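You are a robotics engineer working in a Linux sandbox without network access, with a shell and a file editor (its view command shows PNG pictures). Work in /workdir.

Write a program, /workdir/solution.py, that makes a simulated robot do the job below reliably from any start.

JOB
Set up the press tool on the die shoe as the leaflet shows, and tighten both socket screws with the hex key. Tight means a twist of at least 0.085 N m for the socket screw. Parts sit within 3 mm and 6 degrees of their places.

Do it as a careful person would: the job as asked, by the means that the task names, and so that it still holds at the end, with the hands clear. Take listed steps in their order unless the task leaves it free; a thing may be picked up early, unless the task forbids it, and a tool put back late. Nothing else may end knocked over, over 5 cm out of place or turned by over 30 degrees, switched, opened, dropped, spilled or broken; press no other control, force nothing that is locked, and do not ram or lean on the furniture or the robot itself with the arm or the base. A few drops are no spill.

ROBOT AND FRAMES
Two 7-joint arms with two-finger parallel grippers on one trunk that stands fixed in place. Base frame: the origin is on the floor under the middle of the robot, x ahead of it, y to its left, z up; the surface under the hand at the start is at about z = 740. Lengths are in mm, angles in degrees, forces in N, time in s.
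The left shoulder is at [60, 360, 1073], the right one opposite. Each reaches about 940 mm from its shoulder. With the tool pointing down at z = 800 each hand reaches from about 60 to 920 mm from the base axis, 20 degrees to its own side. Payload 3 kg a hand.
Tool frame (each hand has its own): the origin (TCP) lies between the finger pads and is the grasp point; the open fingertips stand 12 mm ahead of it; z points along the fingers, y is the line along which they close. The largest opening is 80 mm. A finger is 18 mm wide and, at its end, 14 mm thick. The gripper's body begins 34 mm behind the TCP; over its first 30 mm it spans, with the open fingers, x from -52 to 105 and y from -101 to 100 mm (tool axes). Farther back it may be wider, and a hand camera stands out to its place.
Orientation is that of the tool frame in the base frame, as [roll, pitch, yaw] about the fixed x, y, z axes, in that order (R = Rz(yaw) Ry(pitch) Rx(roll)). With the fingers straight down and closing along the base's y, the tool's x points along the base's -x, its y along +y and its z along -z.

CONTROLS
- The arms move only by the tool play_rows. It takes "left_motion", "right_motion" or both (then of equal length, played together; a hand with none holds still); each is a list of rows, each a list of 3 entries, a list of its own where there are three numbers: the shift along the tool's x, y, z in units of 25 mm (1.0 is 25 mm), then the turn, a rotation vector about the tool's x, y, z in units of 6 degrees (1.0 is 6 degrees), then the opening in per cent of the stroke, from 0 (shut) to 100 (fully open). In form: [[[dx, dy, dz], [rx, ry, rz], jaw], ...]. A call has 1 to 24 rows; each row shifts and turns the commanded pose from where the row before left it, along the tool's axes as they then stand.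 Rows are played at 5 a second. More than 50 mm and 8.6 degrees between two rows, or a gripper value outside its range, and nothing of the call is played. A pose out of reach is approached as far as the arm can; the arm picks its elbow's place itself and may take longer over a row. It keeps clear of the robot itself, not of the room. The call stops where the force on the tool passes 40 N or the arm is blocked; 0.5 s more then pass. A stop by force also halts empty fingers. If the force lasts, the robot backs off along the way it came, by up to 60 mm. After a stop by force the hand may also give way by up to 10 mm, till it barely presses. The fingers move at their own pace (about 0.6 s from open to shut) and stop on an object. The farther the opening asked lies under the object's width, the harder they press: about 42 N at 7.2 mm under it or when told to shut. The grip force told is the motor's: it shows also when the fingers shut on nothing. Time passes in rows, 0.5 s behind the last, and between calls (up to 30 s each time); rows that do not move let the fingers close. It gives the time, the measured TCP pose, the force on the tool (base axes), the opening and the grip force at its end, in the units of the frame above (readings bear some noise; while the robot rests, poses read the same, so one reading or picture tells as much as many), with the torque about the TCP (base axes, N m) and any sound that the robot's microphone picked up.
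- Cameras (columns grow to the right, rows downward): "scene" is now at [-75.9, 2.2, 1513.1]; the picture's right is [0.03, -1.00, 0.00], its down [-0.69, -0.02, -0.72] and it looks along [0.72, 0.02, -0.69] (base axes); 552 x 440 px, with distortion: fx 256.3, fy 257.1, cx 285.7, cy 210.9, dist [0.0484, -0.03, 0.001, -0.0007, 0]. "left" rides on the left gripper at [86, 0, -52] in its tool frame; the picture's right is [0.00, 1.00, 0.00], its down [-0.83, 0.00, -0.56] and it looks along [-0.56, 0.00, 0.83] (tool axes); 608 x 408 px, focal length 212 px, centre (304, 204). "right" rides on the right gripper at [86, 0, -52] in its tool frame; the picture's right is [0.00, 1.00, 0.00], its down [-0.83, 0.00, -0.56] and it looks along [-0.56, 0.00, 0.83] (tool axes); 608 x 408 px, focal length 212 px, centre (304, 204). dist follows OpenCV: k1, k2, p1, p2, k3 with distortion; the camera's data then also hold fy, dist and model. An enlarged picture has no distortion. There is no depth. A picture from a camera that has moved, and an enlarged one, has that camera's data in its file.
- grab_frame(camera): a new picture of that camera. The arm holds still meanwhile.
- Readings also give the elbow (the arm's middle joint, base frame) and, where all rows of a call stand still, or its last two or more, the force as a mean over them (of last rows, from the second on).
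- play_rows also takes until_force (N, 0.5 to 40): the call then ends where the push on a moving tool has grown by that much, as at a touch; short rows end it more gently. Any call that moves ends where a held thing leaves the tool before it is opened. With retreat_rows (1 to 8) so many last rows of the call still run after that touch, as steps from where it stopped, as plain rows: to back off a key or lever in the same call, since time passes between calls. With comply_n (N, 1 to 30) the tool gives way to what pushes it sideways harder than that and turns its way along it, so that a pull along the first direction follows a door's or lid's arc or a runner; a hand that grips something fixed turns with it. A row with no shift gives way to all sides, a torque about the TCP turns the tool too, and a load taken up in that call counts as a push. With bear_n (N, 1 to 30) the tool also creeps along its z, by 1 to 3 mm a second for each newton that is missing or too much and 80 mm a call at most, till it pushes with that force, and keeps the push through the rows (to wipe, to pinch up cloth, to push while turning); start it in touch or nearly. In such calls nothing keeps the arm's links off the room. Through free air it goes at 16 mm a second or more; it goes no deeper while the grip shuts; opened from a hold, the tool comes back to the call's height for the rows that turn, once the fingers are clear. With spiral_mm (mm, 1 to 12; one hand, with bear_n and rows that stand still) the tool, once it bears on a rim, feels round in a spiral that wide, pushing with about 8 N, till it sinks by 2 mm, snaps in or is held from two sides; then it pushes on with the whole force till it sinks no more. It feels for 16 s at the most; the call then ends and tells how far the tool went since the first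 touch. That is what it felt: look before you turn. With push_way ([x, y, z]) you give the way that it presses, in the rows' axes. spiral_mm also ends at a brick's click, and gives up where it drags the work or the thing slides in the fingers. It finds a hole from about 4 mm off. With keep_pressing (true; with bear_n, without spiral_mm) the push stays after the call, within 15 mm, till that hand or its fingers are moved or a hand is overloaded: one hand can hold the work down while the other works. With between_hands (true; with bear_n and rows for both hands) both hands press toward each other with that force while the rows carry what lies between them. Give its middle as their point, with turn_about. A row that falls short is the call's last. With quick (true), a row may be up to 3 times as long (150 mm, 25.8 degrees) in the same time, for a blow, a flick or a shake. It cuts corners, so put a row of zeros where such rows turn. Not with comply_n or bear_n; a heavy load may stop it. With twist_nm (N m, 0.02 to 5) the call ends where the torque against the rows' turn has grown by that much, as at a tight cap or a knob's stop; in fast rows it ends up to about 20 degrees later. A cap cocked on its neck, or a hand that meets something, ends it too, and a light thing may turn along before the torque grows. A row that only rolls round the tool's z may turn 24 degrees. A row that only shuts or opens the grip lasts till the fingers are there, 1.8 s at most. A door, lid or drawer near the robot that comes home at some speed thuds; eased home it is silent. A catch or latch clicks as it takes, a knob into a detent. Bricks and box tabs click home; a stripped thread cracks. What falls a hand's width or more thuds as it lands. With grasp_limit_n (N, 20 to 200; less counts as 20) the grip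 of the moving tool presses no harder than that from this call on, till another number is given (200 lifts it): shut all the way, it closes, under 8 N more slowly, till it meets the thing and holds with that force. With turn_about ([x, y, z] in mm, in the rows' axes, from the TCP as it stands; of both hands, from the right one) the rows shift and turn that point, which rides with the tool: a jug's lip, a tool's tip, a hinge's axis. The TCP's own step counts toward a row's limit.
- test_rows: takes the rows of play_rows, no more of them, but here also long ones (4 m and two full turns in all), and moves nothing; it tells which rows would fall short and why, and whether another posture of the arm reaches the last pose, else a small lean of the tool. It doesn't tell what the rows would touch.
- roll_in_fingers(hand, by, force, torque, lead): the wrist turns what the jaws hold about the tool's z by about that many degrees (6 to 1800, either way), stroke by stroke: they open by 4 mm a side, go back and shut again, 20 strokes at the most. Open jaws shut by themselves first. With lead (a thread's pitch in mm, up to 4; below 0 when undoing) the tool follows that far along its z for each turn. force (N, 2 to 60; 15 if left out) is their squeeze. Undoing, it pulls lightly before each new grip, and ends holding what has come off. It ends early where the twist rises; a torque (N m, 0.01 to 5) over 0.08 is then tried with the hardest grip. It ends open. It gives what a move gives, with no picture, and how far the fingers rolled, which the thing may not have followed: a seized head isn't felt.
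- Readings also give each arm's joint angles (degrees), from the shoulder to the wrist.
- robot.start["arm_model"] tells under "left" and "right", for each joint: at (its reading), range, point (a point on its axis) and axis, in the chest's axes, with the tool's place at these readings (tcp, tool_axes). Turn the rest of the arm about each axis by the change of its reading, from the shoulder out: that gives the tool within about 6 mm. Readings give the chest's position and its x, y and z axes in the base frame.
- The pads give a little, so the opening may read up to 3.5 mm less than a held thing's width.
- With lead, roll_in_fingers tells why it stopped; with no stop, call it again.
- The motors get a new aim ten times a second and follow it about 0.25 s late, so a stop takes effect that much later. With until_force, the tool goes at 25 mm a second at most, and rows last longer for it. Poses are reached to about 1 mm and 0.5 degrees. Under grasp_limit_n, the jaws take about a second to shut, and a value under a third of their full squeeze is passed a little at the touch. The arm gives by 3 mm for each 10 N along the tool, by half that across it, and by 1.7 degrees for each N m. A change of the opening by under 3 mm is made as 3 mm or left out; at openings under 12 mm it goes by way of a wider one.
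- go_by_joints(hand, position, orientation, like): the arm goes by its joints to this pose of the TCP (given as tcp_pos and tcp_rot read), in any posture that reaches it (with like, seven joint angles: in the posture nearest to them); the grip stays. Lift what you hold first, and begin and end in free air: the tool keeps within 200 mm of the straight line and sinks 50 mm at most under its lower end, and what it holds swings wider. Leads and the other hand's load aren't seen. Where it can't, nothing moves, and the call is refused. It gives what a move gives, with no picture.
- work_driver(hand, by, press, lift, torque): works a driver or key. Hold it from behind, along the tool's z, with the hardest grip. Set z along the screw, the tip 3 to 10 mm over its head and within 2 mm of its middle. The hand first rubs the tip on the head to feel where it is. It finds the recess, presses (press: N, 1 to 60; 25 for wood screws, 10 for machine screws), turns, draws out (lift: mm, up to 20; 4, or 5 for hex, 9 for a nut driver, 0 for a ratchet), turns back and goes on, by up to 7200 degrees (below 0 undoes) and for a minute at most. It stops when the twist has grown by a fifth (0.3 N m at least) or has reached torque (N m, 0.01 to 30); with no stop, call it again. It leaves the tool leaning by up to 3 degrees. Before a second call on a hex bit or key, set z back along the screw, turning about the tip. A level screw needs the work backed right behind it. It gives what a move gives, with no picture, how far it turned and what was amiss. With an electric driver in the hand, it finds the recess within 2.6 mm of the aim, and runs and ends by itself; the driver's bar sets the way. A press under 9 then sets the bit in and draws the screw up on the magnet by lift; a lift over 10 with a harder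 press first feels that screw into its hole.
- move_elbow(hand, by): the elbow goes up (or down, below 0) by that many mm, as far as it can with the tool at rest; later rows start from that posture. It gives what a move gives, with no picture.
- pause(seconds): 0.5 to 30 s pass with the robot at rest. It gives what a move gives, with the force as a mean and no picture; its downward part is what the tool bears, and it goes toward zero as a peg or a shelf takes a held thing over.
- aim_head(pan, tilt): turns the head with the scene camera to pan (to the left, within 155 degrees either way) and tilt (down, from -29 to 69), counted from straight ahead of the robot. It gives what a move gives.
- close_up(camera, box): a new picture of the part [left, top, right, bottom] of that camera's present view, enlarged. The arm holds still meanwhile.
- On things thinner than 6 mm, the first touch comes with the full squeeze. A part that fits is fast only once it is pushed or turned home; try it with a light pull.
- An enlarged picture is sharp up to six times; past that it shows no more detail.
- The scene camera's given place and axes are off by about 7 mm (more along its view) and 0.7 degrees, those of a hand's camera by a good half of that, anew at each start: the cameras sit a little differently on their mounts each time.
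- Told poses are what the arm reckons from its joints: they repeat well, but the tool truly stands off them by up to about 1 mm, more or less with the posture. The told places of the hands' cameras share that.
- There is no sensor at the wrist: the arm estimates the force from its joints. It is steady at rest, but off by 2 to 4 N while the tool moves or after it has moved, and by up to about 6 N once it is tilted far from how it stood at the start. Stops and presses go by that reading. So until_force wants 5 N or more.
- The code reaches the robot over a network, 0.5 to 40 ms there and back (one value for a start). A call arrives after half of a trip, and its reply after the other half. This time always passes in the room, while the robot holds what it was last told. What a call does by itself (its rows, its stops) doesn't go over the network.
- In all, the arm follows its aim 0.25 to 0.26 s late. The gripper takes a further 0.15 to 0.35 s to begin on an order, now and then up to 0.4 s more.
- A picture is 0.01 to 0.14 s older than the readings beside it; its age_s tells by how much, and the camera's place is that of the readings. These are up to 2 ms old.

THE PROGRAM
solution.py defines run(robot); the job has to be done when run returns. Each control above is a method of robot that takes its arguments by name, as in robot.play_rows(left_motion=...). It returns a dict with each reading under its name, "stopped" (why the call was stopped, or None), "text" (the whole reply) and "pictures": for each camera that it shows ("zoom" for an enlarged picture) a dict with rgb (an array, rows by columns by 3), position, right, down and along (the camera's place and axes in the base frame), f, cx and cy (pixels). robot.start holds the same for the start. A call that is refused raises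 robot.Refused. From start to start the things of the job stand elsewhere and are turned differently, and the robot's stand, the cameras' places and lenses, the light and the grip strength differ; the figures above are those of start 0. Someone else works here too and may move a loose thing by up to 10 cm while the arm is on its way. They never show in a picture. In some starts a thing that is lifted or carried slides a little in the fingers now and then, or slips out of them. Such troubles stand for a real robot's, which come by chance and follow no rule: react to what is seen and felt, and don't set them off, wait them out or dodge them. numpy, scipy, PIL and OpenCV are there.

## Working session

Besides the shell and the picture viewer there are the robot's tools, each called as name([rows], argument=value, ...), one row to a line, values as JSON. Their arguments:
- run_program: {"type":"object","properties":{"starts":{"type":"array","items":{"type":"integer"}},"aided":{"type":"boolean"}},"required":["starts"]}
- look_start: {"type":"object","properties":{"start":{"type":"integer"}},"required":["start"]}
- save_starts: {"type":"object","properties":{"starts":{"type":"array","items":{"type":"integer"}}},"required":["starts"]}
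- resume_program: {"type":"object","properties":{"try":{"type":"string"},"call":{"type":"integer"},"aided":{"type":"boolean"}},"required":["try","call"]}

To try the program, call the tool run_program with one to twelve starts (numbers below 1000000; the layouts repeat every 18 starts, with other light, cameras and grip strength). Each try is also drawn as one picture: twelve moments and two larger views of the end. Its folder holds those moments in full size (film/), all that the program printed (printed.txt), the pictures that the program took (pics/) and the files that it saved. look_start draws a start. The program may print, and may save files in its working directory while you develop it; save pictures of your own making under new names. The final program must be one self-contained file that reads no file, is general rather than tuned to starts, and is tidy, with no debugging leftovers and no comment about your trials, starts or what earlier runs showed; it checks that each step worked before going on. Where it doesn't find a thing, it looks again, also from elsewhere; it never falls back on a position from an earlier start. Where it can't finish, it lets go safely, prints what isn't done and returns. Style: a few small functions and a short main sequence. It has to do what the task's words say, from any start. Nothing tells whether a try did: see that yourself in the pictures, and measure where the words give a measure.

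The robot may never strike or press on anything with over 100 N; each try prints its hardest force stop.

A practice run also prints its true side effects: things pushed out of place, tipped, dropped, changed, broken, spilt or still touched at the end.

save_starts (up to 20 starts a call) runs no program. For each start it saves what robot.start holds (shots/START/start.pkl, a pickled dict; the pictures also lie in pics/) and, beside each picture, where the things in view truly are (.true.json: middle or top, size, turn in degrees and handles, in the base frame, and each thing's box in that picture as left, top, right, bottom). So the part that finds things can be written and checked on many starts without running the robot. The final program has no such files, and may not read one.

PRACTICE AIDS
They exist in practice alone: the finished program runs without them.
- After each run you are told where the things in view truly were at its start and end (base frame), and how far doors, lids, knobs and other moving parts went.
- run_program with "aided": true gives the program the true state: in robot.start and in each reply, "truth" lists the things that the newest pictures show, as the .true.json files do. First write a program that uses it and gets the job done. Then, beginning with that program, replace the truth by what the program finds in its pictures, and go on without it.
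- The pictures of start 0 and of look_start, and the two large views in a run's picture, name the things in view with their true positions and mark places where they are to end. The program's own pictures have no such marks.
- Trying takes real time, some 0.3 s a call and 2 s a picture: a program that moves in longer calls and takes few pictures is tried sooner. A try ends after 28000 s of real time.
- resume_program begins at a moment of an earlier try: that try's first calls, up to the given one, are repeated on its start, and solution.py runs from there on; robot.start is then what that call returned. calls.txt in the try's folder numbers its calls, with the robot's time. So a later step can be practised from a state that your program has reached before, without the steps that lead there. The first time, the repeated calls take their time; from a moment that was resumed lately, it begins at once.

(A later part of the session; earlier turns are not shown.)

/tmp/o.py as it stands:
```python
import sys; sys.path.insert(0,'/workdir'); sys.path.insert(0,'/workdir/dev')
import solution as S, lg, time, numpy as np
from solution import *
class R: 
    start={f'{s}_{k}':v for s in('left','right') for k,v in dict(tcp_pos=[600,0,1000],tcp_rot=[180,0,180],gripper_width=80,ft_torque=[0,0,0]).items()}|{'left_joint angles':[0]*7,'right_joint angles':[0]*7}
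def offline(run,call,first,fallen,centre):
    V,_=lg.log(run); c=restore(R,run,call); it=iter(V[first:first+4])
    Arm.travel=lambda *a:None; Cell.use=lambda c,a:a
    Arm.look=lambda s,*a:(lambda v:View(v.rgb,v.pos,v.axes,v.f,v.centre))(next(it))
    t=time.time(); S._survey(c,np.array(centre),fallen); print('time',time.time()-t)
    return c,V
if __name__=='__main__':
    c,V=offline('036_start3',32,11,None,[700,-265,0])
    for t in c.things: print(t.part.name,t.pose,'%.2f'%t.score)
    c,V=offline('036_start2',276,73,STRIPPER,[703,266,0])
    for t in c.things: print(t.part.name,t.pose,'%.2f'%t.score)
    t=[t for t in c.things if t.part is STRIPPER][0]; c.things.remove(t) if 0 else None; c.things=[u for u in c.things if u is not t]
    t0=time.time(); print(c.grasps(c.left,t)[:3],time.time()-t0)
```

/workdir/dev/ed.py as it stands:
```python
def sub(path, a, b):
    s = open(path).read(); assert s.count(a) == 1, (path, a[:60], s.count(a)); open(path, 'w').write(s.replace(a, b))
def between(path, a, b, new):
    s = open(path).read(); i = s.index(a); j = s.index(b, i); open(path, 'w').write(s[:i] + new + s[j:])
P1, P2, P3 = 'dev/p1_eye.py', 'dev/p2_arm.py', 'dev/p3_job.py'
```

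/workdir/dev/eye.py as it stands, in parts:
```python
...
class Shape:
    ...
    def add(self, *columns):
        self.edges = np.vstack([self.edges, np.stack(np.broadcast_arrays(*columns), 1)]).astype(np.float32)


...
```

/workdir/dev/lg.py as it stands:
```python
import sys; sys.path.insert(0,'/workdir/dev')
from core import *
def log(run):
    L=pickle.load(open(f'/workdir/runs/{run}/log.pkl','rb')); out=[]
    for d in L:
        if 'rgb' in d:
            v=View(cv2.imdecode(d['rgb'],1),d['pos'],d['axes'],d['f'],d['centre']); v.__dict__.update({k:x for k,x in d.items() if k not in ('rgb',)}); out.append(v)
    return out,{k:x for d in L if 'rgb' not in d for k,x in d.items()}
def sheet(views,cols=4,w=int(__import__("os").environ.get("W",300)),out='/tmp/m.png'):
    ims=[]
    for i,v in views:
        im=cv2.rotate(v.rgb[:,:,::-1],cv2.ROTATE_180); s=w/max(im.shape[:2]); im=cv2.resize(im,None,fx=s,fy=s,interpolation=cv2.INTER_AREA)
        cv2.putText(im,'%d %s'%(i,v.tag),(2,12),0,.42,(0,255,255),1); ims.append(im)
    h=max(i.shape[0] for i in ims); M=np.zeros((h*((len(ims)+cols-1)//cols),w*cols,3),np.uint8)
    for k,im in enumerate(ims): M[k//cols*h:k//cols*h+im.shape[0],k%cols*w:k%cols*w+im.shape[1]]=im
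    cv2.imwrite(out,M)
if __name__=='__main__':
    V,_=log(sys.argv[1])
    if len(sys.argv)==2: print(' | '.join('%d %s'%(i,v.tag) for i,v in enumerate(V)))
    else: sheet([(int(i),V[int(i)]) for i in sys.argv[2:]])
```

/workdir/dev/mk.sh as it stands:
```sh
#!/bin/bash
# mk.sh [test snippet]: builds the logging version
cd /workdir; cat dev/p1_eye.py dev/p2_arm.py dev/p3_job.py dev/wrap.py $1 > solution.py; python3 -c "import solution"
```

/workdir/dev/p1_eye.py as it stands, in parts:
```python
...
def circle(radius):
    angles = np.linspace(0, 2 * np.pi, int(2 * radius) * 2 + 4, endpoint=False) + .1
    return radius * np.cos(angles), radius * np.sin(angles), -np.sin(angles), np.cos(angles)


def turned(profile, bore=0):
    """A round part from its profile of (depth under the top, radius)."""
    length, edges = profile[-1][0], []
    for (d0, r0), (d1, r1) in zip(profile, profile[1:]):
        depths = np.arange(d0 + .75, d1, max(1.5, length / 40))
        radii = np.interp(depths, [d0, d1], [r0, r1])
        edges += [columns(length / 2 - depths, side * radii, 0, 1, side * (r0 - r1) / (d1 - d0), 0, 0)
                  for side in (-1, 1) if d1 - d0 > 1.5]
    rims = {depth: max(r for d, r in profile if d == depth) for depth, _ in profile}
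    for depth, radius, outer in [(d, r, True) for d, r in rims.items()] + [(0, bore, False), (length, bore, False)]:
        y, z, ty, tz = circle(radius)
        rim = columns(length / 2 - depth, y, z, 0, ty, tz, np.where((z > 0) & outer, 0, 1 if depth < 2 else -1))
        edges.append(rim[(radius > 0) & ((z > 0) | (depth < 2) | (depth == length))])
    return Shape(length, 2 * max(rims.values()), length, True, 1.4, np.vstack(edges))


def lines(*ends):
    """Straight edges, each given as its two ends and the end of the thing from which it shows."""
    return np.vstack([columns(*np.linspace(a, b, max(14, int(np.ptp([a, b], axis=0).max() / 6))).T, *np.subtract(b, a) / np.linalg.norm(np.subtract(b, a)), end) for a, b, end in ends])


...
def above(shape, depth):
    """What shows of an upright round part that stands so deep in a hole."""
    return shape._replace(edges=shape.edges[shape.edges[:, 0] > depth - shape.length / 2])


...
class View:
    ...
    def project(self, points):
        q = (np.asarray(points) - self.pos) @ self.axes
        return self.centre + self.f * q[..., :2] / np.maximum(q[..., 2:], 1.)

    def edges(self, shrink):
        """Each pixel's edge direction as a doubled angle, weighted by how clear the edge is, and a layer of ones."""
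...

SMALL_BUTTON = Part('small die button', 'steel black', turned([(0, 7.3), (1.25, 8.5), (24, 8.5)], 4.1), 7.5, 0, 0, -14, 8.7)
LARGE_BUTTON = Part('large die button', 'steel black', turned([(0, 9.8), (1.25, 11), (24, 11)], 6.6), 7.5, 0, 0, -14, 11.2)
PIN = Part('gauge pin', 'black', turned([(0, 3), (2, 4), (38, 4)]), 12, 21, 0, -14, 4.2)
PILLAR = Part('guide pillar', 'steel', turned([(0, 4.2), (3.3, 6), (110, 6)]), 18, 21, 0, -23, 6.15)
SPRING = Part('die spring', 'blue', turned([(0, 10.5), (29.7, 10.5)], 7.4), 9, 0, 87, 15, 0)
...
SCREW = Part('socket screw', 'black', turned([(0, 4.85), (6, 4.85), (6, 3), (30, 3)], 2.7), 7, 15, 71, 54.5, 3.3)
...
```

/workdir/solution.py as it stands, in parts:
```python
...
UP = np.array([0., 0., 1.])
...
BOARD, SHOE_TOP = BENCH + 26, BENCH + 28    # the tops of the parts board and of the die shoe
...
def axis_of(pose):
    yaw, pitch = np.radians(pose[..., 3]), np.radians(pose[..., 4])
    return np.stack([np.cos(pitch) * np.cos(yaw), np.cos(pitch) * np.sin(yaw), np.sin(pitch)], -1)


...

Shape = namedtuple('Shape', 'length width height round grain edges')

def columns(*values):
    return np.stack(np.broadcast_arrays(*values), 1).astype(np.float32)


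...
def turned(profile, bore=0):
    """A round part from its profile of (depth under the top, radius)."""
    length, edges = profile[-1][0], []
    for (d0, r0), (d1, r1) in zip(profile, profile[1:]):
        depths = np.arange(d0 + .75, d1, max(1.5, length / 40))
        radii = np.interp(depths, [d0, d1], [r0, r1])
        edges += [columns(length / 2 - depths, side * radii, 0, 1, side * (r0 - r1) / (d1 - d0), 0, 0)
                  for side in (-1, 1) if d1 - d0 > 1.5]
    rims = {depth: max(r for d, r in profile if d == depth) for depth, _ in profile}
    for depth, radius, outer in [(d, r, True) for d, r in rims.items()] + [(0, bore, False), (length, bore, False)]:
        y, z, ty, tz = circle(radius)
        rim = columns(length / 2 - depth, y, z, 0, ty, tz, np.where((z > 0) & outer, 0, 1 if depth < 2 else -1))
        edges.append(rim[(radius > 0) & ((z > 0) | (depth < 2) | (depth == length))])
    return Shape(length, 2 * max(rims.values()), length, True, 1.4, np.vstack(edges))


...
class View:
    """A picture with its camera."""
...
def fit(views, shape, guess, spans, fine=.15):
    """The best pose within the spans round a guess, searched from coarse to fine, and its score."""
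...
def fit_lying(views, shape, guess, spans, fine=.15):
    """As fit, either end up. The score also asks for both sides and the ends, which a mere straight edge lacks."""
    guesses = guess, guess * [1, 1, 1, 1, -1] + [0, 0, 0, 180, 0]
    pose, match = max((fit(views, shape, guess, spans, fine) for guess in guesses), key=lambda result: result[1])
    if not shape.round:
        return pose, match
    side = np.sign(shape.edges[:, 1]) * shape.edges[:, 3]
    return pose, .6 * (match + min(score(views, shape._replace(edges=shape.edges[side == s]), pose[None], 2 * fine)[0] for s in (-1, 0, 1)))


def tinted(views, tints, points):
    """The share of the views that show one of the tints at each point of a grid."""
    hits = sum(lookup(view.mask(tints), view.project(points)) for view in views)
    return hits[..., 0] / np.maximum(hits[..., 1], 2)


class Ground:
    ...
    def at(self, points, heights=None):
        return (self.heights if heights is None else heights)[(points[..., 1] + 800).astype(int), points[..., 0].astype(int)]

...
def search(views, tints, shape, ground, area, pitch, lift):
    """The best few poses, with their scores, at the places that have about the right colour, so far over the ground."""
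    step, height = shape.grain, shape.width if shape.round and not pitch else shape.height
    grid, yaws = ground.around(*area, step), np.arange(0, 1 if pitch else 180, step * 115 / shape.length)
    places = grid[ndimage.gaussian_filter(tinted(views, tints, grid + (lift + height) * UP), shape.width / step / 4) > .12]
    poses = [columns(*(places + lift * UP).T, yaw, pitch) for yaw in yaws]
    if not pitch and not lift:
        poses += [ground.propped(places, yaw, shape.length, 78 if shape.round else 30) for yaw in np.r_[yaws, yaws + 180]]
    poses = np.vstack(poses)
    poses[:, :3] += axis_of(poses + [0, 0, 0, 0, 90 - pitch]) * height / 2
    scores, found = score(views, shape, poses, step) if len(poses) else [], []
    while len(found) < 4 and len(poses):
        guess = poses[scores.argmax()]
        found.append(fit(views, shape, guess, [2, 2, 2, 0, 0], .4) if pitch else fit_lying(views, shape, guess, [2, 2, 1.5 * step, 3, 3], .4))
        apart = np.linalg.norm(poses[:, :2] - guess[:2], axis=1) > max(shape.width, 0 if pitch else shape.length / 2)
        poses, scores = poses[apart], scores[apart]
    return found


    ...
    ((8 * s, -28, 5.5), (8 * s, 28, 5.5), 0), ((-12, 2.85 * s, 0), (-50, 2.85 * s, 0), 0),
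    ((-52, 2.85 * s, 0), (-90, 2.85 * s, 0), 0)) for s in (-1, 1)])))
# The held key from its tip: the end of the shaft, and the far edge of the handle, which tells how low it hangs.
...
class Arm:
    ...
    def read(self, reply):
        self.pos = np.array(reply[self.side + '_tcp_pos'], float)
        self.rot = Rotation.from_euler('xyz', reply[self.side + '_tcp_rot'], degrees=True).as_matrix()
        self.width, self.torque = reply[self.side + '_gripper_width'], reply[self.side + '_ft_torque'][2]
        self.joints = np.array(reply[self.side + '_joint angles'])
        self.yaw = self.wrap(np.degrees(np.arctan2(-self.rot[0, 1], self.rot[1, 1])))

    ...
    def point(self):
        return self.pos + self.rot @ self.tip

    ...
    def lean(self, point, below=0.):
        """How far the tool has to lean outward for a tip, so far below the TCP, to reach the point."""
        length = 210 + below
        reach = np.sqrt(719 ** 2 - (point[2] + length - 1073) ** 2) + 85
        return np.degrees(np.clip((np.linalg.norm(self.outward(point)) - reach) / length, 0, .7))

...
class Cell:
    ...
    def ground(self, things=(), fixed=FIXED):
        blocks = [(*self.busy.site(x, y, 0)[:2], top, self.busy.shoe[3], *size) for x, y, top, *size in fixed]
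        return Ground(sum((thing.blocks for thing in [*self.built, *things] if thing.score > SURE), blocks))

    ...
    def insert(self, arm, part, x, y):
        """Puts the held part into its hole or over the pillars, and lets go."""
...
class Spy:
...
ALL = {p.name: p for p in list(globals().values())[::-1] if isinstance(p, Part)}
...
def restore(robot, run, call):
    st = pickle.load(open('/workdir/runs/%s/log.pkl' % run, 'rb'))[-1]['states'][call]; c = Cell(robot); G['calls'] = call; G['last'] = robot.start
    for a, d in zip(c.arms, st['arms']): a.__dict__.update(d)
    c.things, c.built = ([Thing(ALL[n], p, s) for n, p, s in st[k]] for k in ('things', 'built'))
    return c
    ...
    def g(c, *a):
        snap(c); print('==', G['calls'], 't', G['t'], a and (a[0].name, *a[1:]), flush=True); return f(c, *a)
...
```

```bash
cd /workdir
python3 - <<'E'
exec(open('dev/ed.py').read())
sub(P1, "Shape = namedtuple('Shape', 'length width height round grain edges')", "Shape = namedtuple('Shape', 'length width height round grain edges slope', defaults=[0])    # slope: its pitch when it lies flat")
sub(P1, "    return Shape(length, 2 * max(rims.values()), length, True, 1.4, np.vstack(edges))",
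 "    widest = max(rims.values())\n    return Shape(length, 2 * widest, length, True, 1.4, np.vstack(edges), 75 * (widest - rims[length]) / length)")
sub(P1, "    ((-52, 2.85 * s, 0), (-90, 2.85 * s, 0), 0)) for s in (-1, 1)])))", "    ((-52, 2.85 * s, 0), (-90, 2.85 * s, 0), 0)) for s in (-1, 1)]), 3))")
sub(P1, "guesses = guess, guess * [1, 1, 1, 1, -1] + [0, 0, 0, 180, 0]", "guesses = guess, guess * [1, 1, 1, 1, -1] + [0, 0, 0, 180, 2 * shape.slope]")
sub(P1, "def tinted(views", '''def fit_leaning(views, shape, foot):
    """As fit_lying, for a round part that leans any way with its foot near the point."""
    raised = shape._replace(edges=shape.edges + np.float32([shape.length / 2, 0, 0, 0, 0, 0, 0]))
    pose, _ = fit(views, raised, np.r_[foot, 0, 55], [3, 3, 2, 180, 30], .4)
    return fit_lying(views, shape, pose + np.r_[axis_of(pose) * shape.length / 2, 0, 0], [1, 1, 1, 2, 2], .4)


def tinted(views''')
sub(P1, "    poses = [columns(*(places + lift * UP).T, yaw, pitch) for yaw in yaws]", "    places = places[places[:, 2] == BOARD] if lift else places\n    poses = [columns(*(places + lift * UP).T, yaw, pitch) for yaw in yaws]")
sub(P2, "np.sqrt(719 ** 2 - (point[2] + length - 1073) ** 2) + 85", "np.sqrt(max(0, 719 ** 2 - (point[2] + length - 1073) ** 2)) + 85")
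E
dev/mk.sh dev/t0.py
cat > /tmp/f.py <<'E'
import sys,re; sys.path.insert(0,'/workdir'); sys.path.insert(0,'/workdir/dev')
import solution as S, lg, time, numpy as np
from solution import *
exec(open('/tmp/o.py').read().split('def offline')[0].split('from solution import *')[1])
for run in sys.argv[1:]:
    V,ex=lg.log(run); L=open(f'/workdir/runs/{run}/log.txt').read().split('\n')
    for l in L:
        m=re.match(r' +(\d+) inspect \[([^\]]*)\] \[\(\'([a-z ]+)\', (\[.*?\]), ([\d.]+)\)',l)
        if not m: continue
        call=int(m[1]); g=np.array(m[2].split(),float); part=ALL[m[3]]
        if g[4]==90 or not part.shape.round: continue
        c=restore(R,run,max(k for k in ex['states'] if k<=call))
        vs=[v for v in V if int(v.tag.split()[0])<=call][-2:]; views=[View(v.rgb,v.pos,v.axes,v.f,v.centre) for v in vs]
        T=[t for t in vs[-1].truth if t['name']==part.name and np.linalg.norm(t['centre']-g[:3])<25]
        sh=part.shape; z=c.ground().at(g)+sh.width/2
        p,s=fit_lying(views,sh,np.r_[g[:2],z,g[3],sh.slope],[4,4,0,6,0])
        fr=np.array(eval(m[4]))
        f=lambda p:(p[:3]-T[0]['centre']).round(1).tolist() if T else ''
        print(run[2:],call,part.name[:12],'T',T and (T[0]['yaw'],T[0]['tilt']),'free',f(fr),int(fr[3]%360),int(fr[4]),m[5],'flat',f(p),int(p[3]%360),'%.2f'%s)
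E
python3 /tmp/f.py 040_start0 040_start8 039_start2 2>&1 | cut -c1-150
```

```text
0_start0 132 small die bu T (130.0, 90) free [1.3, 0.7, -1.1] 219 -1 0.37 flat [1.1, 0.6, -0.5] 219 0.36
0_start0 157 small die bu T (-89.0, 90) free [0.7, -0.2, -0.5] 181 1 0.51 flat [0.7, -0.2, -0.5] 181 0.48
0_start0 320 gauge pin T (-24.0, 90) free [1.1, 0.5, -0.1] 245 1 0.36 flat [1.1, 0.6, 0.0] 245 0.33
0_start0 340 gauge pin T (-3.0, 90) free [0.0, 0.3, -0.5] 266 0 0.26 flat [0.1, 0.2, 0.0] 266 0.24
0_start0 373 gauge pin T [] free  180 8 0.11 flat  7 0.07
0_start0 394 gauge pin T [] free  181 -3 0.09 flat  180 0.10
0_start0 408 gauge pin T (-3.0, 90) free [0.1, 0.6, -0.4] 87 1 0.31 flat [-4.9, 3.3, 28.0] 268 0.10
0_start0 439 gauge pin T (-3.0, 90) free [0.7, 1.0, -0.7] 87 0 0.28 flat [0.6, 0.9, 0.0] 267 0.30
0_start0 469 gauge pin T (-90.0, 90) free [0.5, 0.1, -2.3] 2 8 0.41 flat [-0.5, 0.5, 0.0] 359 0.34
0_start0 592 guide pillar T [] free  180 2 0.21 flat  179 0.05
0_start0 596 guide pillar T (-96.0, 90) free [0.7, 0.8, -1.7] 353 2 0.42 flat [0.8, 1.4, 0.0] 352 0.40
0_start0 674 guide pillar T [] free  99 -2 0.26 flat  98 0.25
0_start0 678 guide pillar T [] free  90 0 0.13 flat  270 0.04
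0_start0 695 guide pillar T [] free  359 -2 0.17 flat  359 0.05
0_start0 699 guide pillar T [] free  1 -3 0.12 flat  2 0.04
0_start0 713 guide pillar T [] free  97 0 0.37 flat  97 0.28
0_start0 740 guide pillar T [] free  0 0 0.4 flat  0 0.39
0_start0 904 die spring T (-57.0, 90) free [0.8, 0.5, -0.8] 33 0 0.36 flat [1.1, 0.7, 0.5] 213 0.29
0_start0 933 die spring T (-80.0, 1) free [-6.4, 0.9, -8.1] 359 2 0.23 flat [-7.3, -1.3, 23.7] 358 0.07
0_start0 965 die spring T (-90.0, 90) free [0.5, 0.8, -0.7] 0 -2 0.41 flat [1.0, 0.5, 0.5] 179 0.32
0_start0 1095 small punch T (-154.0, 87) free [1.4, 0.8, -0.6] 89 3 0.58 flat [1.5, 0.5, 0.5] 89 0.51
0_start0 1121 small punch T (107.0, 87) free [0.8, 0.7, -1.2] 0 5 0.6 flat [0.1, 1.4, 1.5] 0 0.46
0_start0 1338 socket screw T (-140.0, 83) free [0.3, 0.0, -0.3] 128 6 0.38 flat [0.3, -0.6, 0.9] 126 0.29
0_start0 1366 socket screw T (2.0, 84) free [0.4, -0.2, -1.8] 91 -18 0.43 flat [0.3, 1.3, 0.8] 269 0.29
0_start0 1395 socket screw T (-87.0, 84) free [-0.6, -0.5, -2.2] 2 -18 0.34 flat [0.7, -0.8, 0.8] 179 0.30
0_start0 1424 socket screw T (-87.0, 84) free [0.8, 0.0, -1.6] 180 9 0.33 flat [1.9, -0.0, 0.8] 182 0.27
0_start0 1457 socket screw T (92.0, 84) free [0.4, -0.1, -0.2] 2 6 0.34 flat [0.1, 0.2, 0.8] 1 0.31
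0_start8 147 small die bu T (82.0, 68) free [0.1, -0.1, 0.3] 337 24 0.39 flat [0.8, -0.7, 1.5] 164 0.13
0_start8 170 small die bu T (90.0, 90) free [-0.3, -0.3, -0.1] 0 1 0.5 flat [-0.1, -0.4, -0.5] 0 0.48
0_start8 533 gauge pin T (-162.0, 90) free [0.3, 0.1, -1.4] 108 0 0.3 flat [0.3, -0.4, 0.0] 287 0.30
0_start8 559 gauge pin T (90.0, 90) free [0.3, -0.3, -1.9] 0 2 0.38 flat [-0.3, 0.3, 0.0] 1 0.36
0_start8 607 gauge pin T (59.0, 90) free [0.0, 0.1, -0.8] 149 2 0.38 flat [-0.1, -0.1, 0.0] 329 0.36
0_start8 632 gauge pin T (-90.0, 90) free [0.5, -1.0, -2.9] 0 3 0.42 flat [-0.0, -0.3, 0.0] 359 0.40
0_start8 761 guide pillar T [] free  179 0 0.29 flat  359 0.08
0_start8 792 guide pillar T [] free  359 0 0.32 flat  359 0.30
0_start8 823 guide pillar T [] free  0 2 0.23 flat  179 0.31
0_start8 836 guide pillar T [] free  179 0 0.31 flat  179 0.06
0_start8 866 guide pillar T [] free  359 0 0.27 flat  179 0.31
0_start8 880 guide pillar T [] free  359 0 0.29 flat  359 0.06
0_start8 911 guide pillar T [] free  179 0 0.29 flat  179 0.27
9_start2 475 small punch T (-162.0, 87) free [-0.6, 0.6, -1.6] 106 4 0.47 flat [-1.2, 0.4, 0.5] 103 0.33
9_start2 499 small punch T (91.0, 87) free [0.1, 0.5, -0.9] 5 5 0.6 flat [-0.3, 0.7, 0.5] 4 0.54
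9_start2 539 small punch T (160.0, 87) free [0.3, 0.1, -0.7] 41 3 0.59 flat [-0.1, -0.0, 0.5] 41 0.46
9_start2 566 small punch T (107.0, 87) free [0.2, 0.1, -0.4] 0 5 0.59 flat [-0.4, 0.4, 1.5] 0 0.49
9_start2 629 large punch T (177.0, 0) free [0.6, 0.8, -0.8] 23 90 0.42 flat [-2.5, 2.5, -17.0] 36 0.04
9_start2 664 large punch T (159.0, 87) free [-0.3, 0.3, -0.7] 247 2 0.55 flat [-0.9, 0.6, 1.0] 246 0.33
9_start2 687 large punch T (-140.0, 87) free [0.6, 0.3, -0.8] 296 3 0.57 flat [0.3, -0.0, 1.0] 296 0.36
9_start2 714 large punch T (-73.0, 87) free [-0.2, 0.1, -0.7] 0 4 0.69 flat [-0.8, 0.3, 1.0] 0 0.57
```

```bash
cd /workdir; for r in 038_start3 038_start4 039_start2 040_start0 040_start8; do echo $r; grep -E "TRUE in hand" runs/$r/log.txt | awk '{t=$(NF-2); if (t>10) print}' | cut -c1-100 | head -8; done; python3 - <<'E'
import sys; sys.path.insert(0,'/workdir/dev')
import lg
for run in '038_start3','038_start4','040_start0','040_start8':
    V,_=lg.log(run); print(run,{(t['name'],t['tilt']) for v in V for t in v.truth if t['tilt']>95})
E
```

```text
038_start3
   709 TRUE in hand guide pillar [-2.5 -0.3 44.2] 173 w 11.8
   711 TRUE in hand guide pillar [-2.  -0.6 44.7] 173 w 11.8
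   717 TRUE in hand guide pillar [-1.9 -0.  44.4] 173 w 11.8
   719 TRUE in hand guide pillar [-2.5 -0.2 44. ] 173 w 11.8
038_start4
   123 TRUE in hand small die button [ 0.1 -0.4 16.9] 180 w 15.7
   125 TRUE in hand small die button [ 0.4 -0.1 18.1] 180 w 15.7
   216 TRUE in hand small die button [ 0.2 -0.5 16.7] 177 w 15.9
   218 TRUE in hand small die button [-0.9 -0.  16.8] 177 w 15.9
039_start2
040_start0
   185 TRUE in hand small die button [ 1.4 -0.  16.3] 179 w 15.8
   187 TRUE in hand small die button [ 0.7  0.8 15.5] 179 w 15.8
   543 TRUE in hand gauge pin [-1.1  0.9 19.2] 12 w 6.8
   545 TRUE in hand gauge pin [-0.9 -0.3 18.8] 12 w 6.8
   622 TRUE in hand guide pillar [-1.  -0.  48.7] 177 w 11.2
   624 TRUE in hand guide pillar [-2.1 -0.8 48.7] 178 w 11.2
   630 TRUE in hand guide pillar [-1.5 -0.3 48.6] 177 w 11.2
   632 TRUE in hand guide pillar [-2.  -0.7 48.1] 178 w 11.2
040_start8
038_start3 {('guide pillar', 173), ('small die button', 129), ('guide pillar', 174)}
038_start4 {('small die button', 177), ('small die button', 179), ('small die button', 180)}
040_start0 {('small die button', 180), ('guide pillar', 179), ('small die button', 179), ('small die button', 178), ('guide pillar', 178), ('guide pillar', 177), ('guide pillar', 180)}
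040_start8 set()
```

```bash
cd /workdir; python3 - <<'E'
import sys; sys.path.insert(0,'/workdir/dev')
import lg, numpy as np, cv2
V,_=lg.log('040_start0')
def crop(v,p,half=16,size=300):
    c=v.project(np.array(p,float)); d=np.linalg.norm(np.array(p)-v.pos); r=half*v.f/d
    M=np.array([[size/2/r,0,size/2-c[0]*size/2/r],[0,size/2/r,size/2-c[1]*size/2/r]]); im=cv2.warpAffine(v.rgb[:,:,::-1].copy(),M,(size,size),flags=cv2.INTER_CUBIC)
    im=cv2.rotate(im,cv2.ROTATE_180); cv2.putText(im,v.tag,(2,14),0,.5,(0,255,255),1); return im
ims=[]
for v in V:
    n=int(v.tag.split()[0])
    for t in v.truth:
        if 'inspect' in v.tag and t['name']=='small die button' and (150<n<175 or n<60) and np.linalg.norm(t['centre'][:2]-v.tp[:2])<90: ims.append(crop(v,t['centre'],20)); print(v.tag,t['centre'],t['tilt'])
    for t in v.truth:
        if 'inspect' in v.tag and t['name']=='guide pillar' and 590<n<615 and np.linalg.norm(t['centre'][:2]-v.tp[:2])<90: ims.append(crop(v,t['centre'],65)); print(v.tag,t['centre'],t['tilt'])
ims+=[np.zeros_like(ims[0])]*(-len(ims)%5)
cv2.imwrite('/tmp/m.png',np.vstack([np.hstack(ims[i:i+5]) for i in range(0,len(ims),5)]))
E
```

```text
49 inspect [526.0, -164.0, 778.0] 0
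52 inspect [526.0, -164.0, 778.0] 0
52 inspect [565.0, -189.0, 778.0] 0
155 inspect [550.0, 72.0, 749.0] 90
157 inspect [550.0, 72.0, 749.0] 90
170 inspect [538.0, 70.0, 928.0] 178
172 inspect [538.0, 70.0, 929.0] 178
592 inspect [767.0, -153.0, 800.0] 0
594 inspect [623.0, -165.0, 772.0] 90
596 inspect [623.0, -165.0, 772.0] 90
608 inspect [538.0, 69.0, 928.0] 178
610 inspect [538.0, 69.0, 928.0] 178
```

View /tmp/m.png

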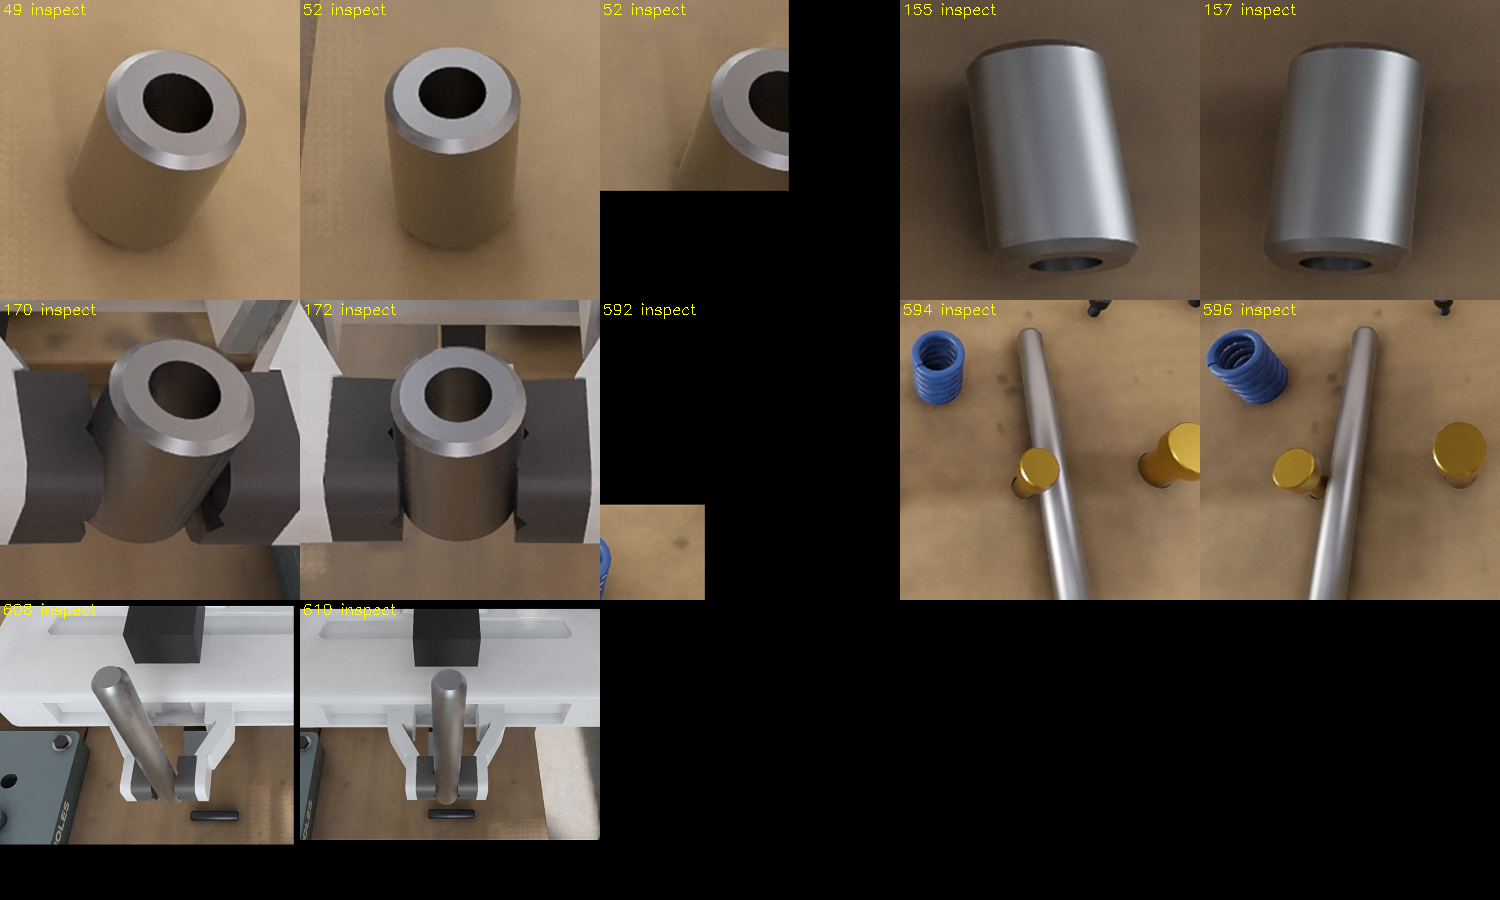

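```bash
cd /workdir; python3 - <<'E'
import sys; sys.path.insert(0,'/workdir/dev')
import lg, numpy as np, cv2
def crop(v,p,half=16,size=300):
    c=v.project(np.array(p,float)); d=np.linalg.norm(np.array(p)-v.pos); r=half*v.f/d
    M=np.array([[size/2/r,0,size/2-c[0]*size/2/r],[0,size/2/r,size/2-c[1]*size/2/r]]); im=cv2.warpAffine(v.rgb[:,:,::-1].copy(),M,(size,size),flags=cv2.INTER_CUBIC)
    im=cv2.rotate(im,cv2.ROTATE_180); cv2.putText(im,v.tag,(2,14),0,.5,(0,255,255),1); return im
ims=[]
V,_=lg.log('040_start0'); k=0
for v in V:
    n=int(v.tag.split()[0])
    for t in v.truth:
        if t['name']=='guide pillar' and 'inspect' in v.tag and t['tilt']!=90 and np.linalg.norm(t['centre'][:2]-v.tp[:2])<12 and n<620 and n!=592: ims.append(crop(v,np.add(t['centre'],[0,0,52]),12)); print(v.tag,t['centre'],t['tilt'])
    if n in (594,596):
        for s in (1,-1): ims.append(crop(v,np.array([623.7,-164.2,772])+s*50*np.array([np.cos(np.radians(353)),np.sin(np.radians(353)),0]),12))
    if n in (467,469):
        ims.append(crop(v,[546,71,744],24))
V,_=lg.log('040_start8')
for v in V:
    n=int(v.tag.split()[0])
    if n in (557,559): ims.append(crop(v,[547,21,744],24))
ims+=[np.zeros_like(ims[0])]*(-len(ims)%5)
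cv2.imwrite('/tmp/m.png',np.vstack([np.hstack(ims[i:i+5]) for i in range(0,len(ims),5)]))
E
```

```text
571 inspect [767.0, -208.0, 800.0] 0
610 inspect [538.0, 69.0, 928.0] 178
```

View /tmp/m.png

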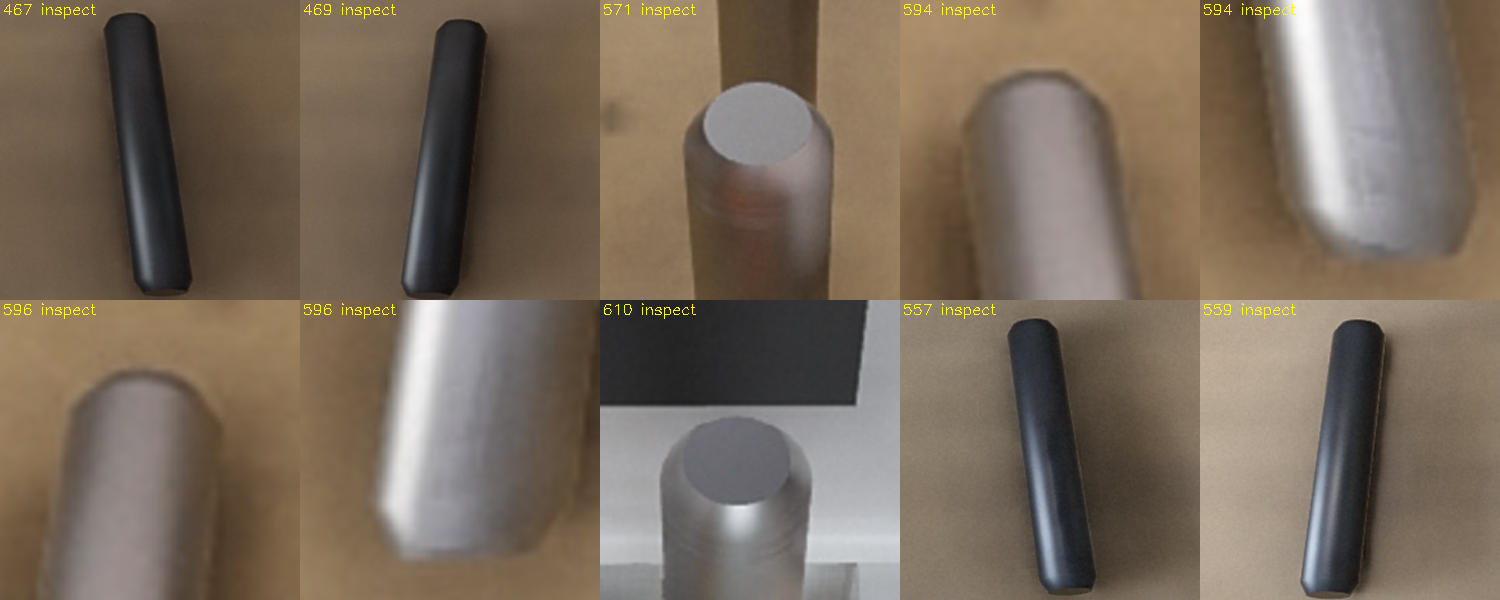

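```bash
cd /workdir
cp dev/bak/c7/p1_eye.py dev/p1_eye.py; python3 - <<'E'
exec(open('dev/ed.py').read())
sub(P1, "def tinted(views", '''def fit_leaning(views, shape, foot):
    """As fit_lying, for a round part that leans any way with its foot near the point."""
    raised = shape._replace(edges=shape.edges + np.float32([shape.length / 2, 0, 0, 0, 0, 0, 0]))
    pose, _ = fit(views, raised, np.r_[foot, 0, 55], [3, 3, 2, 180, 30], .4)
    return fit_lying(views, shape, pose + np.r_[axis_of(pose) * shape.length / 2, 0, 0], [1, 1, 1, 2, 2], .4)


def tinted(views''')
sub(P1, "    poses = [columns(*(places + lift * UP).T, yaw, pitch) for yaw in yaws]", "    places = places[places[:, 2] == BOARD] if lift else places\n    poses = [columns(*(places + lift * UP).T, yaw, pitch) for yaw in yaws]")
sub(P1, '''    guesses = guess, guess * [1, 1, 1, 1, -1] + [0, 0, 0, 180, 0]
    pose, match = max((fit(views, shape, guess, spans, fine) for guess in guesses), key=lambda result: result[1])
''', '''    fits = [(*fit(views, shape, guess, spans, fine), guess[4]) for guess in (guess, guess * [1, 1, 1, 1, -1] + [0, 0, 0, 180, 0])]
    pose, match, _ = max(fits, key=lambda result: result[1] - .03 * max(5, abs(result[0][4] - result[2])))
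''')
sub(P1, '''    for depth, radius, outer in [(d, r, True) for d, r in rims.items()] + [(0, bore, False), (length, bore, False)]:
        y, z, ty, tz = circle(radius)
''', '''    for depth, radius in [*rims.items(), (0, bore), (length, bore)]:
        y, z, ty, tz = circle(radius)
        outer = radius >= np.interp(np.clip(depth, 4, length - 4), *zip(*profile))
''')
sub(P1, "def lines(*ends):", '''def dowel(radius, length, face, chamfer, bore=0):
    """A round part that is chamfered alike at both ends."""
    return turned([(0, face), (chamfer, radius), (length - chamfer, radius), (length, face)], bore)


def lines(*ends):''')
sub(P1, "turned([(0, 7.3), (1.25, 8.5), (24, 8.5)], 4.1)", "dowel(8.5, 24, 7.3, 1.25, 4.1)")
sub(P1, "turned([(0, 9.8), (1.25, 11), (24, 11)], 6.6)", "dowel(11, 24, 9.8, 1.25, 6.6)")
sub(P1, "turned([(0, 3), (2, 4), (38, 4)])", "dowel(4, 38, 3, 1.9)")
sub(P1, "turned([(0, 4.2), (3.3, 6), (110, 6)])", "dowel(6, 110, 4.2, 3.3)")
E
dev/mk.sh dev/t0.py
cat > /tmp/f.py <<'E'
import sys,re; sys.path.insert(0,'/workdir'); sys.path.insert(0,'/workdir/dev')
import solution as S, lg, time, numpy as np
from solution import *
for run in sys.argv[1:]:
    V,ex=lg.log(run); L=open(f'/workdir/runs/{run}/log.txt').read().split('\n'); up={}
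    for l in L:
        m=re.match(r' +(\d+) inspect \[([^\]]*)\] \[\(\'([a-z ]+)\', (\[.*?\]), ([\d.]+)\)',l)
        if not m: continue
        call=int(m[1]); g=np.array(m[2].split(),float); part=ALL[m[3]]
        if part not in (SMALL_BUTTON,LARGE_BUTTON,PIN,PILLAR,SCREW): continue
        vs=[v for v in V if int(v.tag.split()[0])<=call][-2:]; views=[View(v.rgb,v.pos,v.axes,v.f,v.centre) for v in vs]
        T=[t for t in vs[-1].truth if t['name']==part.name and np.linalg.norm(t['centre']-g[:3])<25]
        fr=np.array(eval(m[4]))
        if g[4]==90:
            p,s=fit(views,above(part.shape,part.sunk),fr,[5,5,4,0,0]); up.setdefault((part.name,bool(T)),[]).append('%s>%.2f'%(m[5],s)); continue
        p,s=fit_lying(views,part.shape,g,[4,4,4,6,7])
        f=lambda p:(p[:3]-T[0]['centre']).round(1).tolist() if T else ''
        print(run[2:],call,part.name[:12],T and T[0]['tilt'],'old',f(fr),int(fr[3]%360),int(fr[4]),m[5],'new',f(p),int(p[3]%360),int(p[4]),'%.2f'%s)
    for k,v in up.items(): print(k,*v)
E
python3 /tmp/f.py 040_start0 040_start8 2>&1 | cut -c1-150
```

```text
0_start0 132 small die bu 90 old [1.3, 0.7, -1.1] 219 -1 0.37 new [1.3, 0.7, -1.0] 39 1 0.39
0_start0 157 small die bu 90 old [0.7, -0.2, -0.5] 181 1 0.51 new [0.8, -0.2, -0.5] 181 0 0.61
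0_start0 320 gauge pin 90 old [1.1, 0.5, -0.1] 245 1 0.36 new [1.5, 0.2, -2.3] 245 0 0.22
0_start0 340 gauge pin 90 old [0.0, 0.3, -0.5] 266 0 0.26 new [0.1, 0.4, -0.0] 86 1 0.20
0_start0 373 gauge pin [] old  180 8 0.11 new  0 -8 0.11
0_start0 394 gauge pin [] old  181 -3 0.09 new  0 1 0.08
0_start0 408 gauge pin 90 old [0.1, 0.6, -0.4] 87 1 0.31 new [0.2, 0.4, -0.0] 267 0 0.25
0_start0 439 gauge pin 90 old [0.7, 1.0, -0.7] 87 0 0.28 new [0.7, 0.5, -0.6] 267 0 0.22
0_start0 469 gauge pin 90 old [0.5, 0.1, -2.3] 2 8 0.41 new [0.5, 0.1, -2.2] 2 7 0.30
0_start0 592 guide pillar [] old  180 2 0.21 new  180 2 0.17
0_start0 596 guide pillar 90 old [0.7, 0.8, -1.7] 353 2 0.42 new [-2.4, 3.3, 1.6] 174 0 0.29
0_start0 674 guide pillar [] old  99 -2 0.26 new  99 -1 0.22
0_start0 678 guide pillar [] old  90 0 0.13 new  90 0 0.14
0_start0 695 guide pillar [] old  359 -2 0.17 new  358 6 0.19
0_start0 699 guide pillar [] old  1 -3 0.12 new  1 -3 0.12
0_start0 713 guide pillar [] old  97 0 0.37 new  97 0 0.32
0_start0 740 guide pillar [] old  0 0 0.4 new  180 0 0.34
0_start0 1338 socket screw 83 old [0.3, 0.0, -0.3] 128 6 0.38 new [0.3, 0.0, -0.3] 128 7 0.38
0_start0 1366 socket screw 84 old [0.4, -0.2, -1.8] 91 -18 0.43 new [0.6, 0.5, -1.6] 269 9 0.37
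0_start0 1395 socket screw 84 old [-0.6, -0.5, -2.2] 2 -18 0.34 new [0.5, -0.7, -0.5] 180 7 0.36
0_start0 1424 socket screw 84 old [0.8, 0.0, -1.6] 180 9 0.33 new [1.1, -0.3, -1.0] 179 6 0.34
0_start0 1457 socket screw 84 old [0.4, -0.1, -0.2] 2 6 0.34 new [0.4, -0.1, -0.3] 2 6 0.34
('small die button', True) 0.69>0.64 0.66>0.61 0.54>0.50 0.4>0.37
('large die button', True) 0.68>0.61 0.68>0.63
('gauge pin', True) 0.51>0.51 0.6>0.59 0.53>0.52 0.28>0.27
('gauge pin', False) 0.27>0.32 0.31>0.32 0.34>0.31
('guide pillar', True) 0.58>0.58 0.34>0.34
('guide pillar', False) 0.59>0.59 0.3>0.30
('socket screw', True) 0.0>0.38
('socket screw', False) 0.0>0.53
0_start8 147 small die bu 68 old [0.1, -0.1, 0.3] 337 24 0.39 new [0.1, -0.1, 0.6] 156 -21 0.43
0_start8 170 small die bu 90 old [-0.3, -0.3, -0.1] 0 1 0.5 new [-0.4, -0.4, -0.1] 0 0 0.57
0_start8 533 gauge pin 90 old [0.3, 0.1, -1.4] 108 0 0.3 new [0.3, -0.6, -0.6] 287 1 0.22
0_start8 559 gauge pin 90 old [0.3, -0.3, -1.9] 0 2 0.38 new [0.2, -0.3, -2.3] 0 0 0.27
0_start8 607 gauge pin 90 old [0.0, 0.1, -0.8] 149 2 0.38 new [-0.0, 0.0, -0.6] 329 -1 0.27
0_start8 632 gauge pin 90 old [0.5, -1.0, -2.9] 0 3 0.42 new [-1.3, -1.0, -3.6] 180 -2 0.33
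0_start8 761 guide pillar [] old  179 0 0.29 new  179 0 0.29
0_start8 792 guide pillar [] old  359 0 0.32 new  359 0 0.30
0_start8 823 guide pillar [] old  0 2 0.23 new  359 0 0.30
0_start8 836 guide pillar [] old  179 0 0.31 new  179 0 0.31
0_start8 866 guide pillar [] old  359 0 0.27 new  359 0 0.27
0_start8 880 guide pillar [] old  359 0 0.29 new  179 0 0.29
0_start8 911 guide pillar [] old  179 0 0.29 new  179 2 0.25
('small die button', True) 0.67>0.64 0.58>0.54 0.7>0.65 0.55>0.48
('large die button', True) 0.65>0.60 0.15>0.13 0.0>0.13 0.14>0.12 0.13>0.13 0.15>0.13 0.12>0.12
('gauge pin', False) 0.29>0.32 0.28>0.28 0.37>0.36
('gauge pin', True) 0.59>0.59 0.52>0.53 0.0>0.10 0.43>0.40 0.39>0.38
('guide pillar', True) 0.52>0.52 0.54>0.54
```

```bash
cd /workdir; python3 - <<'E'
exec(open('dev/ed.py').read())
sub(P1, '''    for depth, radius in [*rims.items(), (0, bore), (length, bore)]:
        y, z, ty, tz = circle(radius)
        outer = radius >= np.interp(np.clip(depth, 4, length - 4), *zip(*profile))
''','''    for depth, radius, outer in [(d, r, True) for d, r in rims.items()] + [(0, bore, False), (length, bore, False)]:
        y, z, ty, tz = circle(radius)
''')
sub(P1, '''    """A round part that is chamfered alike at both ends."""
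    return turned([(0, face), (chamfer, radius), (length - chamfer, radius), (length, face)], bore)
''','''    """A round part that is chamfered alike at both ends. A slender chamfer shows no rim where it begins."""
    shape = turned([(0, face), (chamfer, radius), (length - chamfer, radius), (length, face)], bore)
    return shape._replace(edges=shape.edges[(shape.edges[:, 3] != 0) | (abs(shape.edges[:, 0]) > length / 2 - 1.5)])
''')
E
dev/mk.sh dev/t0.py; python3 /tmp/f.py 040_start0 040_start8 2>&1 | grep -v screw | sed -e 's/old \[[^]]*\]/old/' | cut -c1-150
```

```text
0_start0 132 small die bu 90 old 219 -1 0.37 new [1.3, 0.7, -1.1] 39 0 0.37
0_start0 157 small die bu 90 old 181 1 0.51 new [0.8, -0.2, -0.5] 181 0 0.60
0_start0 320 gauge pin 90 old 245 1 0.36 new [1.0, 0.6, 0.2] 245 0 0.57
0_start0 340 gauge pin 90 old 266 0 0.26 new [-0.0, 0.4, -0.3] 87 0 0.42
0_start0 373 gauge pin [] old  180 8 0.11 new  179 8 0.12
0_start0 394 gauge pin [] old  181 -3 0.09 new  359 -3 0.11
0_start0 408 gauge pin 90 old 87 1 0.31 new [0.2, 0.5, -0.2] 267 0 0.55
0_start0 439 gauge pin 90 old 87 0 0.28 new [0.8, 1.0, -0.4] 267 1 0.53
0_start0 469 gauge pin 90 old 2 8 0.41 new [0.5, 0.1, -2.2] 2 7 0.56
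0_start0 592 guide pillar [] old  180 2 0.21 new  180 2 0.19
0_start0 596 guide pillar 90 old 353 2 0.42 new [0.5, 0.8, -1.4] 351 0 0.44
0_start0 674 guide pillar [] old  99 -2 0.26 new  98 1 0.34
0_start0 678 guide pillar [] old  90 0 0.13 new  270 0 0.19
0_start0 695 guide pillar [] old  359 -2 0.17 new  359 0 0.28
0_start0 699 guide pillar [] old  1 -3 0.12 new  181 3 0.13
0_start0 713 guide pillar [] old  97 0 0.37 new  97 0 0.46
0_start0 740 guide pillar [] old  0 0 0.4 new  180 0 0.55
('small die button', True) 0.69>0.64 0.66>0.61 0.54>0.50 0.4>0.37
('large die button', True) 0.68>0.61 0.68>0.63
('gauge pin', True) 0.51>0.60 0.6>0.73 0.53>0.64 0.28>0.33
('gauge pin', False) 0.27>0.24 0.31>0.30 0.34>0.31
('guide pillar', True) 0.58>0.65 0.34>0.38
('guide pillar', False) 0.59>0.67 0.3>0.32
0_start8 147 small die bu 68 old 337 24 0.39 new [-0.7, 0.2, 0.1] 156 -21 0.41
0_start8 170 small die bu 90 old 0 1 0.5 new [-0.3, -0.4, -0.1] 0 0 0.58
0_start8 533 gauge pin 90 old 108 0 0.3 new [0.3, 0.1, -0.8] 288 1 0.53
0_start8 559 gauge pin 90 old 0 2 0.38 new [-0.6, 0.3, 1.3] 180 0 0.41
0_start8 607 gauge pin 90 old 149 2 0.38 new [-0.0, 0.1, -0.5] 329 -1 0.59
0_start8 632 gauge pin 90 old 0 3 0.42 new [0.0, -0.4, -0.9] 0 1 0.61
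0_start8 761 guide pillar [] old  179 0 0.29 new  179 0 0.35
0_start8 792 guide pillar [] old  359 0 0.32 new  179 0 0.36
0_start8 823 guide pillar [] old  0 2 0.23 new  179 -1 0.31
0_start8 836 guide pillar [] old  179 0 0.31 new  179 0 0.35
0_start8 866 guide pillar [] old  359 0 0.27 new  179 0 0.24
0_start8 880 guide pillar [] old  359 0 0.29 new  179 0 0.34
0_start8 911 guide pillar [] old  179 0 0.29 new  179 1 0.28
('small die button', True) 0.67>0.64 0.58>0.54 0.7>0.65 0.55>0.48
('large die button', True) 0.65>0.60 0.15>0.13 0.0>0.13 0.14>0.12 0.13>0.13 0.15>0.13 0.12>0.12
('gauge pin', False) 0.29>0.28 0.28>0.26 0.37>0.34
('gauge pin', True) 0.59>0.70 0.52>0.61 0.0>0.14 0.43>0.50 0.39>0.46
('guide pillar', True) 0.52>0.58 0.54>0.61
```

```bash
cd /workdir; grep -E "^ +(674|713|740|695|596) inspect" runs/040_start0/log.txt | cut -c1-150; python3 - <<'E'
import sys,re; sys.path.insert(0,'/workdir'); sys.path.insert(0,'/workdir/dev')
import lg, numpy as np, cv2
from solution import *
out=[]
for run,calls in ('040_start0',(674,695,713,740)),('040_start8',(761,792)):
    V,_=lg.log(run); L=open(f'runs/{run}/log.txt').read()
    for c in calls:
        p=np.array(eval(re.search(r' %d inspect \[[^\]]*\] \[\(\'[a-z ]+\', (\[.*?\])'%c,L)[1]))
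        v=[v for v in V if int(v.tag.split()[0])<=c][-1]; v.rgb=v.rgb.copy()
        for s in(-55,55): cv2.circle(v.rgb,tuple(int(x) for x in v.project(p[:3]+s*axis_of(p))),5,(255,0,0),2)
        out.append((c,v))
lg.sheet(out,3,420)
E
```

```text
   596 inspect [ 623.75 -163.91  771.32  353.05    2.59] [('guide pillar', [623.7, -164.2, 770.3, 353.9, 2.4], 0.42)]
   674 inspect [596.8   26.57 747.73  98.12   4.63] [('guide pillar', [597.6, 30.0, 747.3, 99.2, -2.2], 0.26)]
   695 inspect [698.45 -26.12 743.24 359.74   0.79] [('guide pillar', [697.7, -26.0, 744.0, 359.5, -2.4], 0.17)]
   713 inspect [596.17  26.97 745.95  97.53   1.85] [('guide pillar', [592.0, 29.1, 748.6, 97.6, -0.5], 0.37)]
   740 inspect [542.87  71.48 746.41 181.17   3.39] [('guide pillar', [545.6, 70.6, 745.5, 360.1, -0.1], 0.4)]
```

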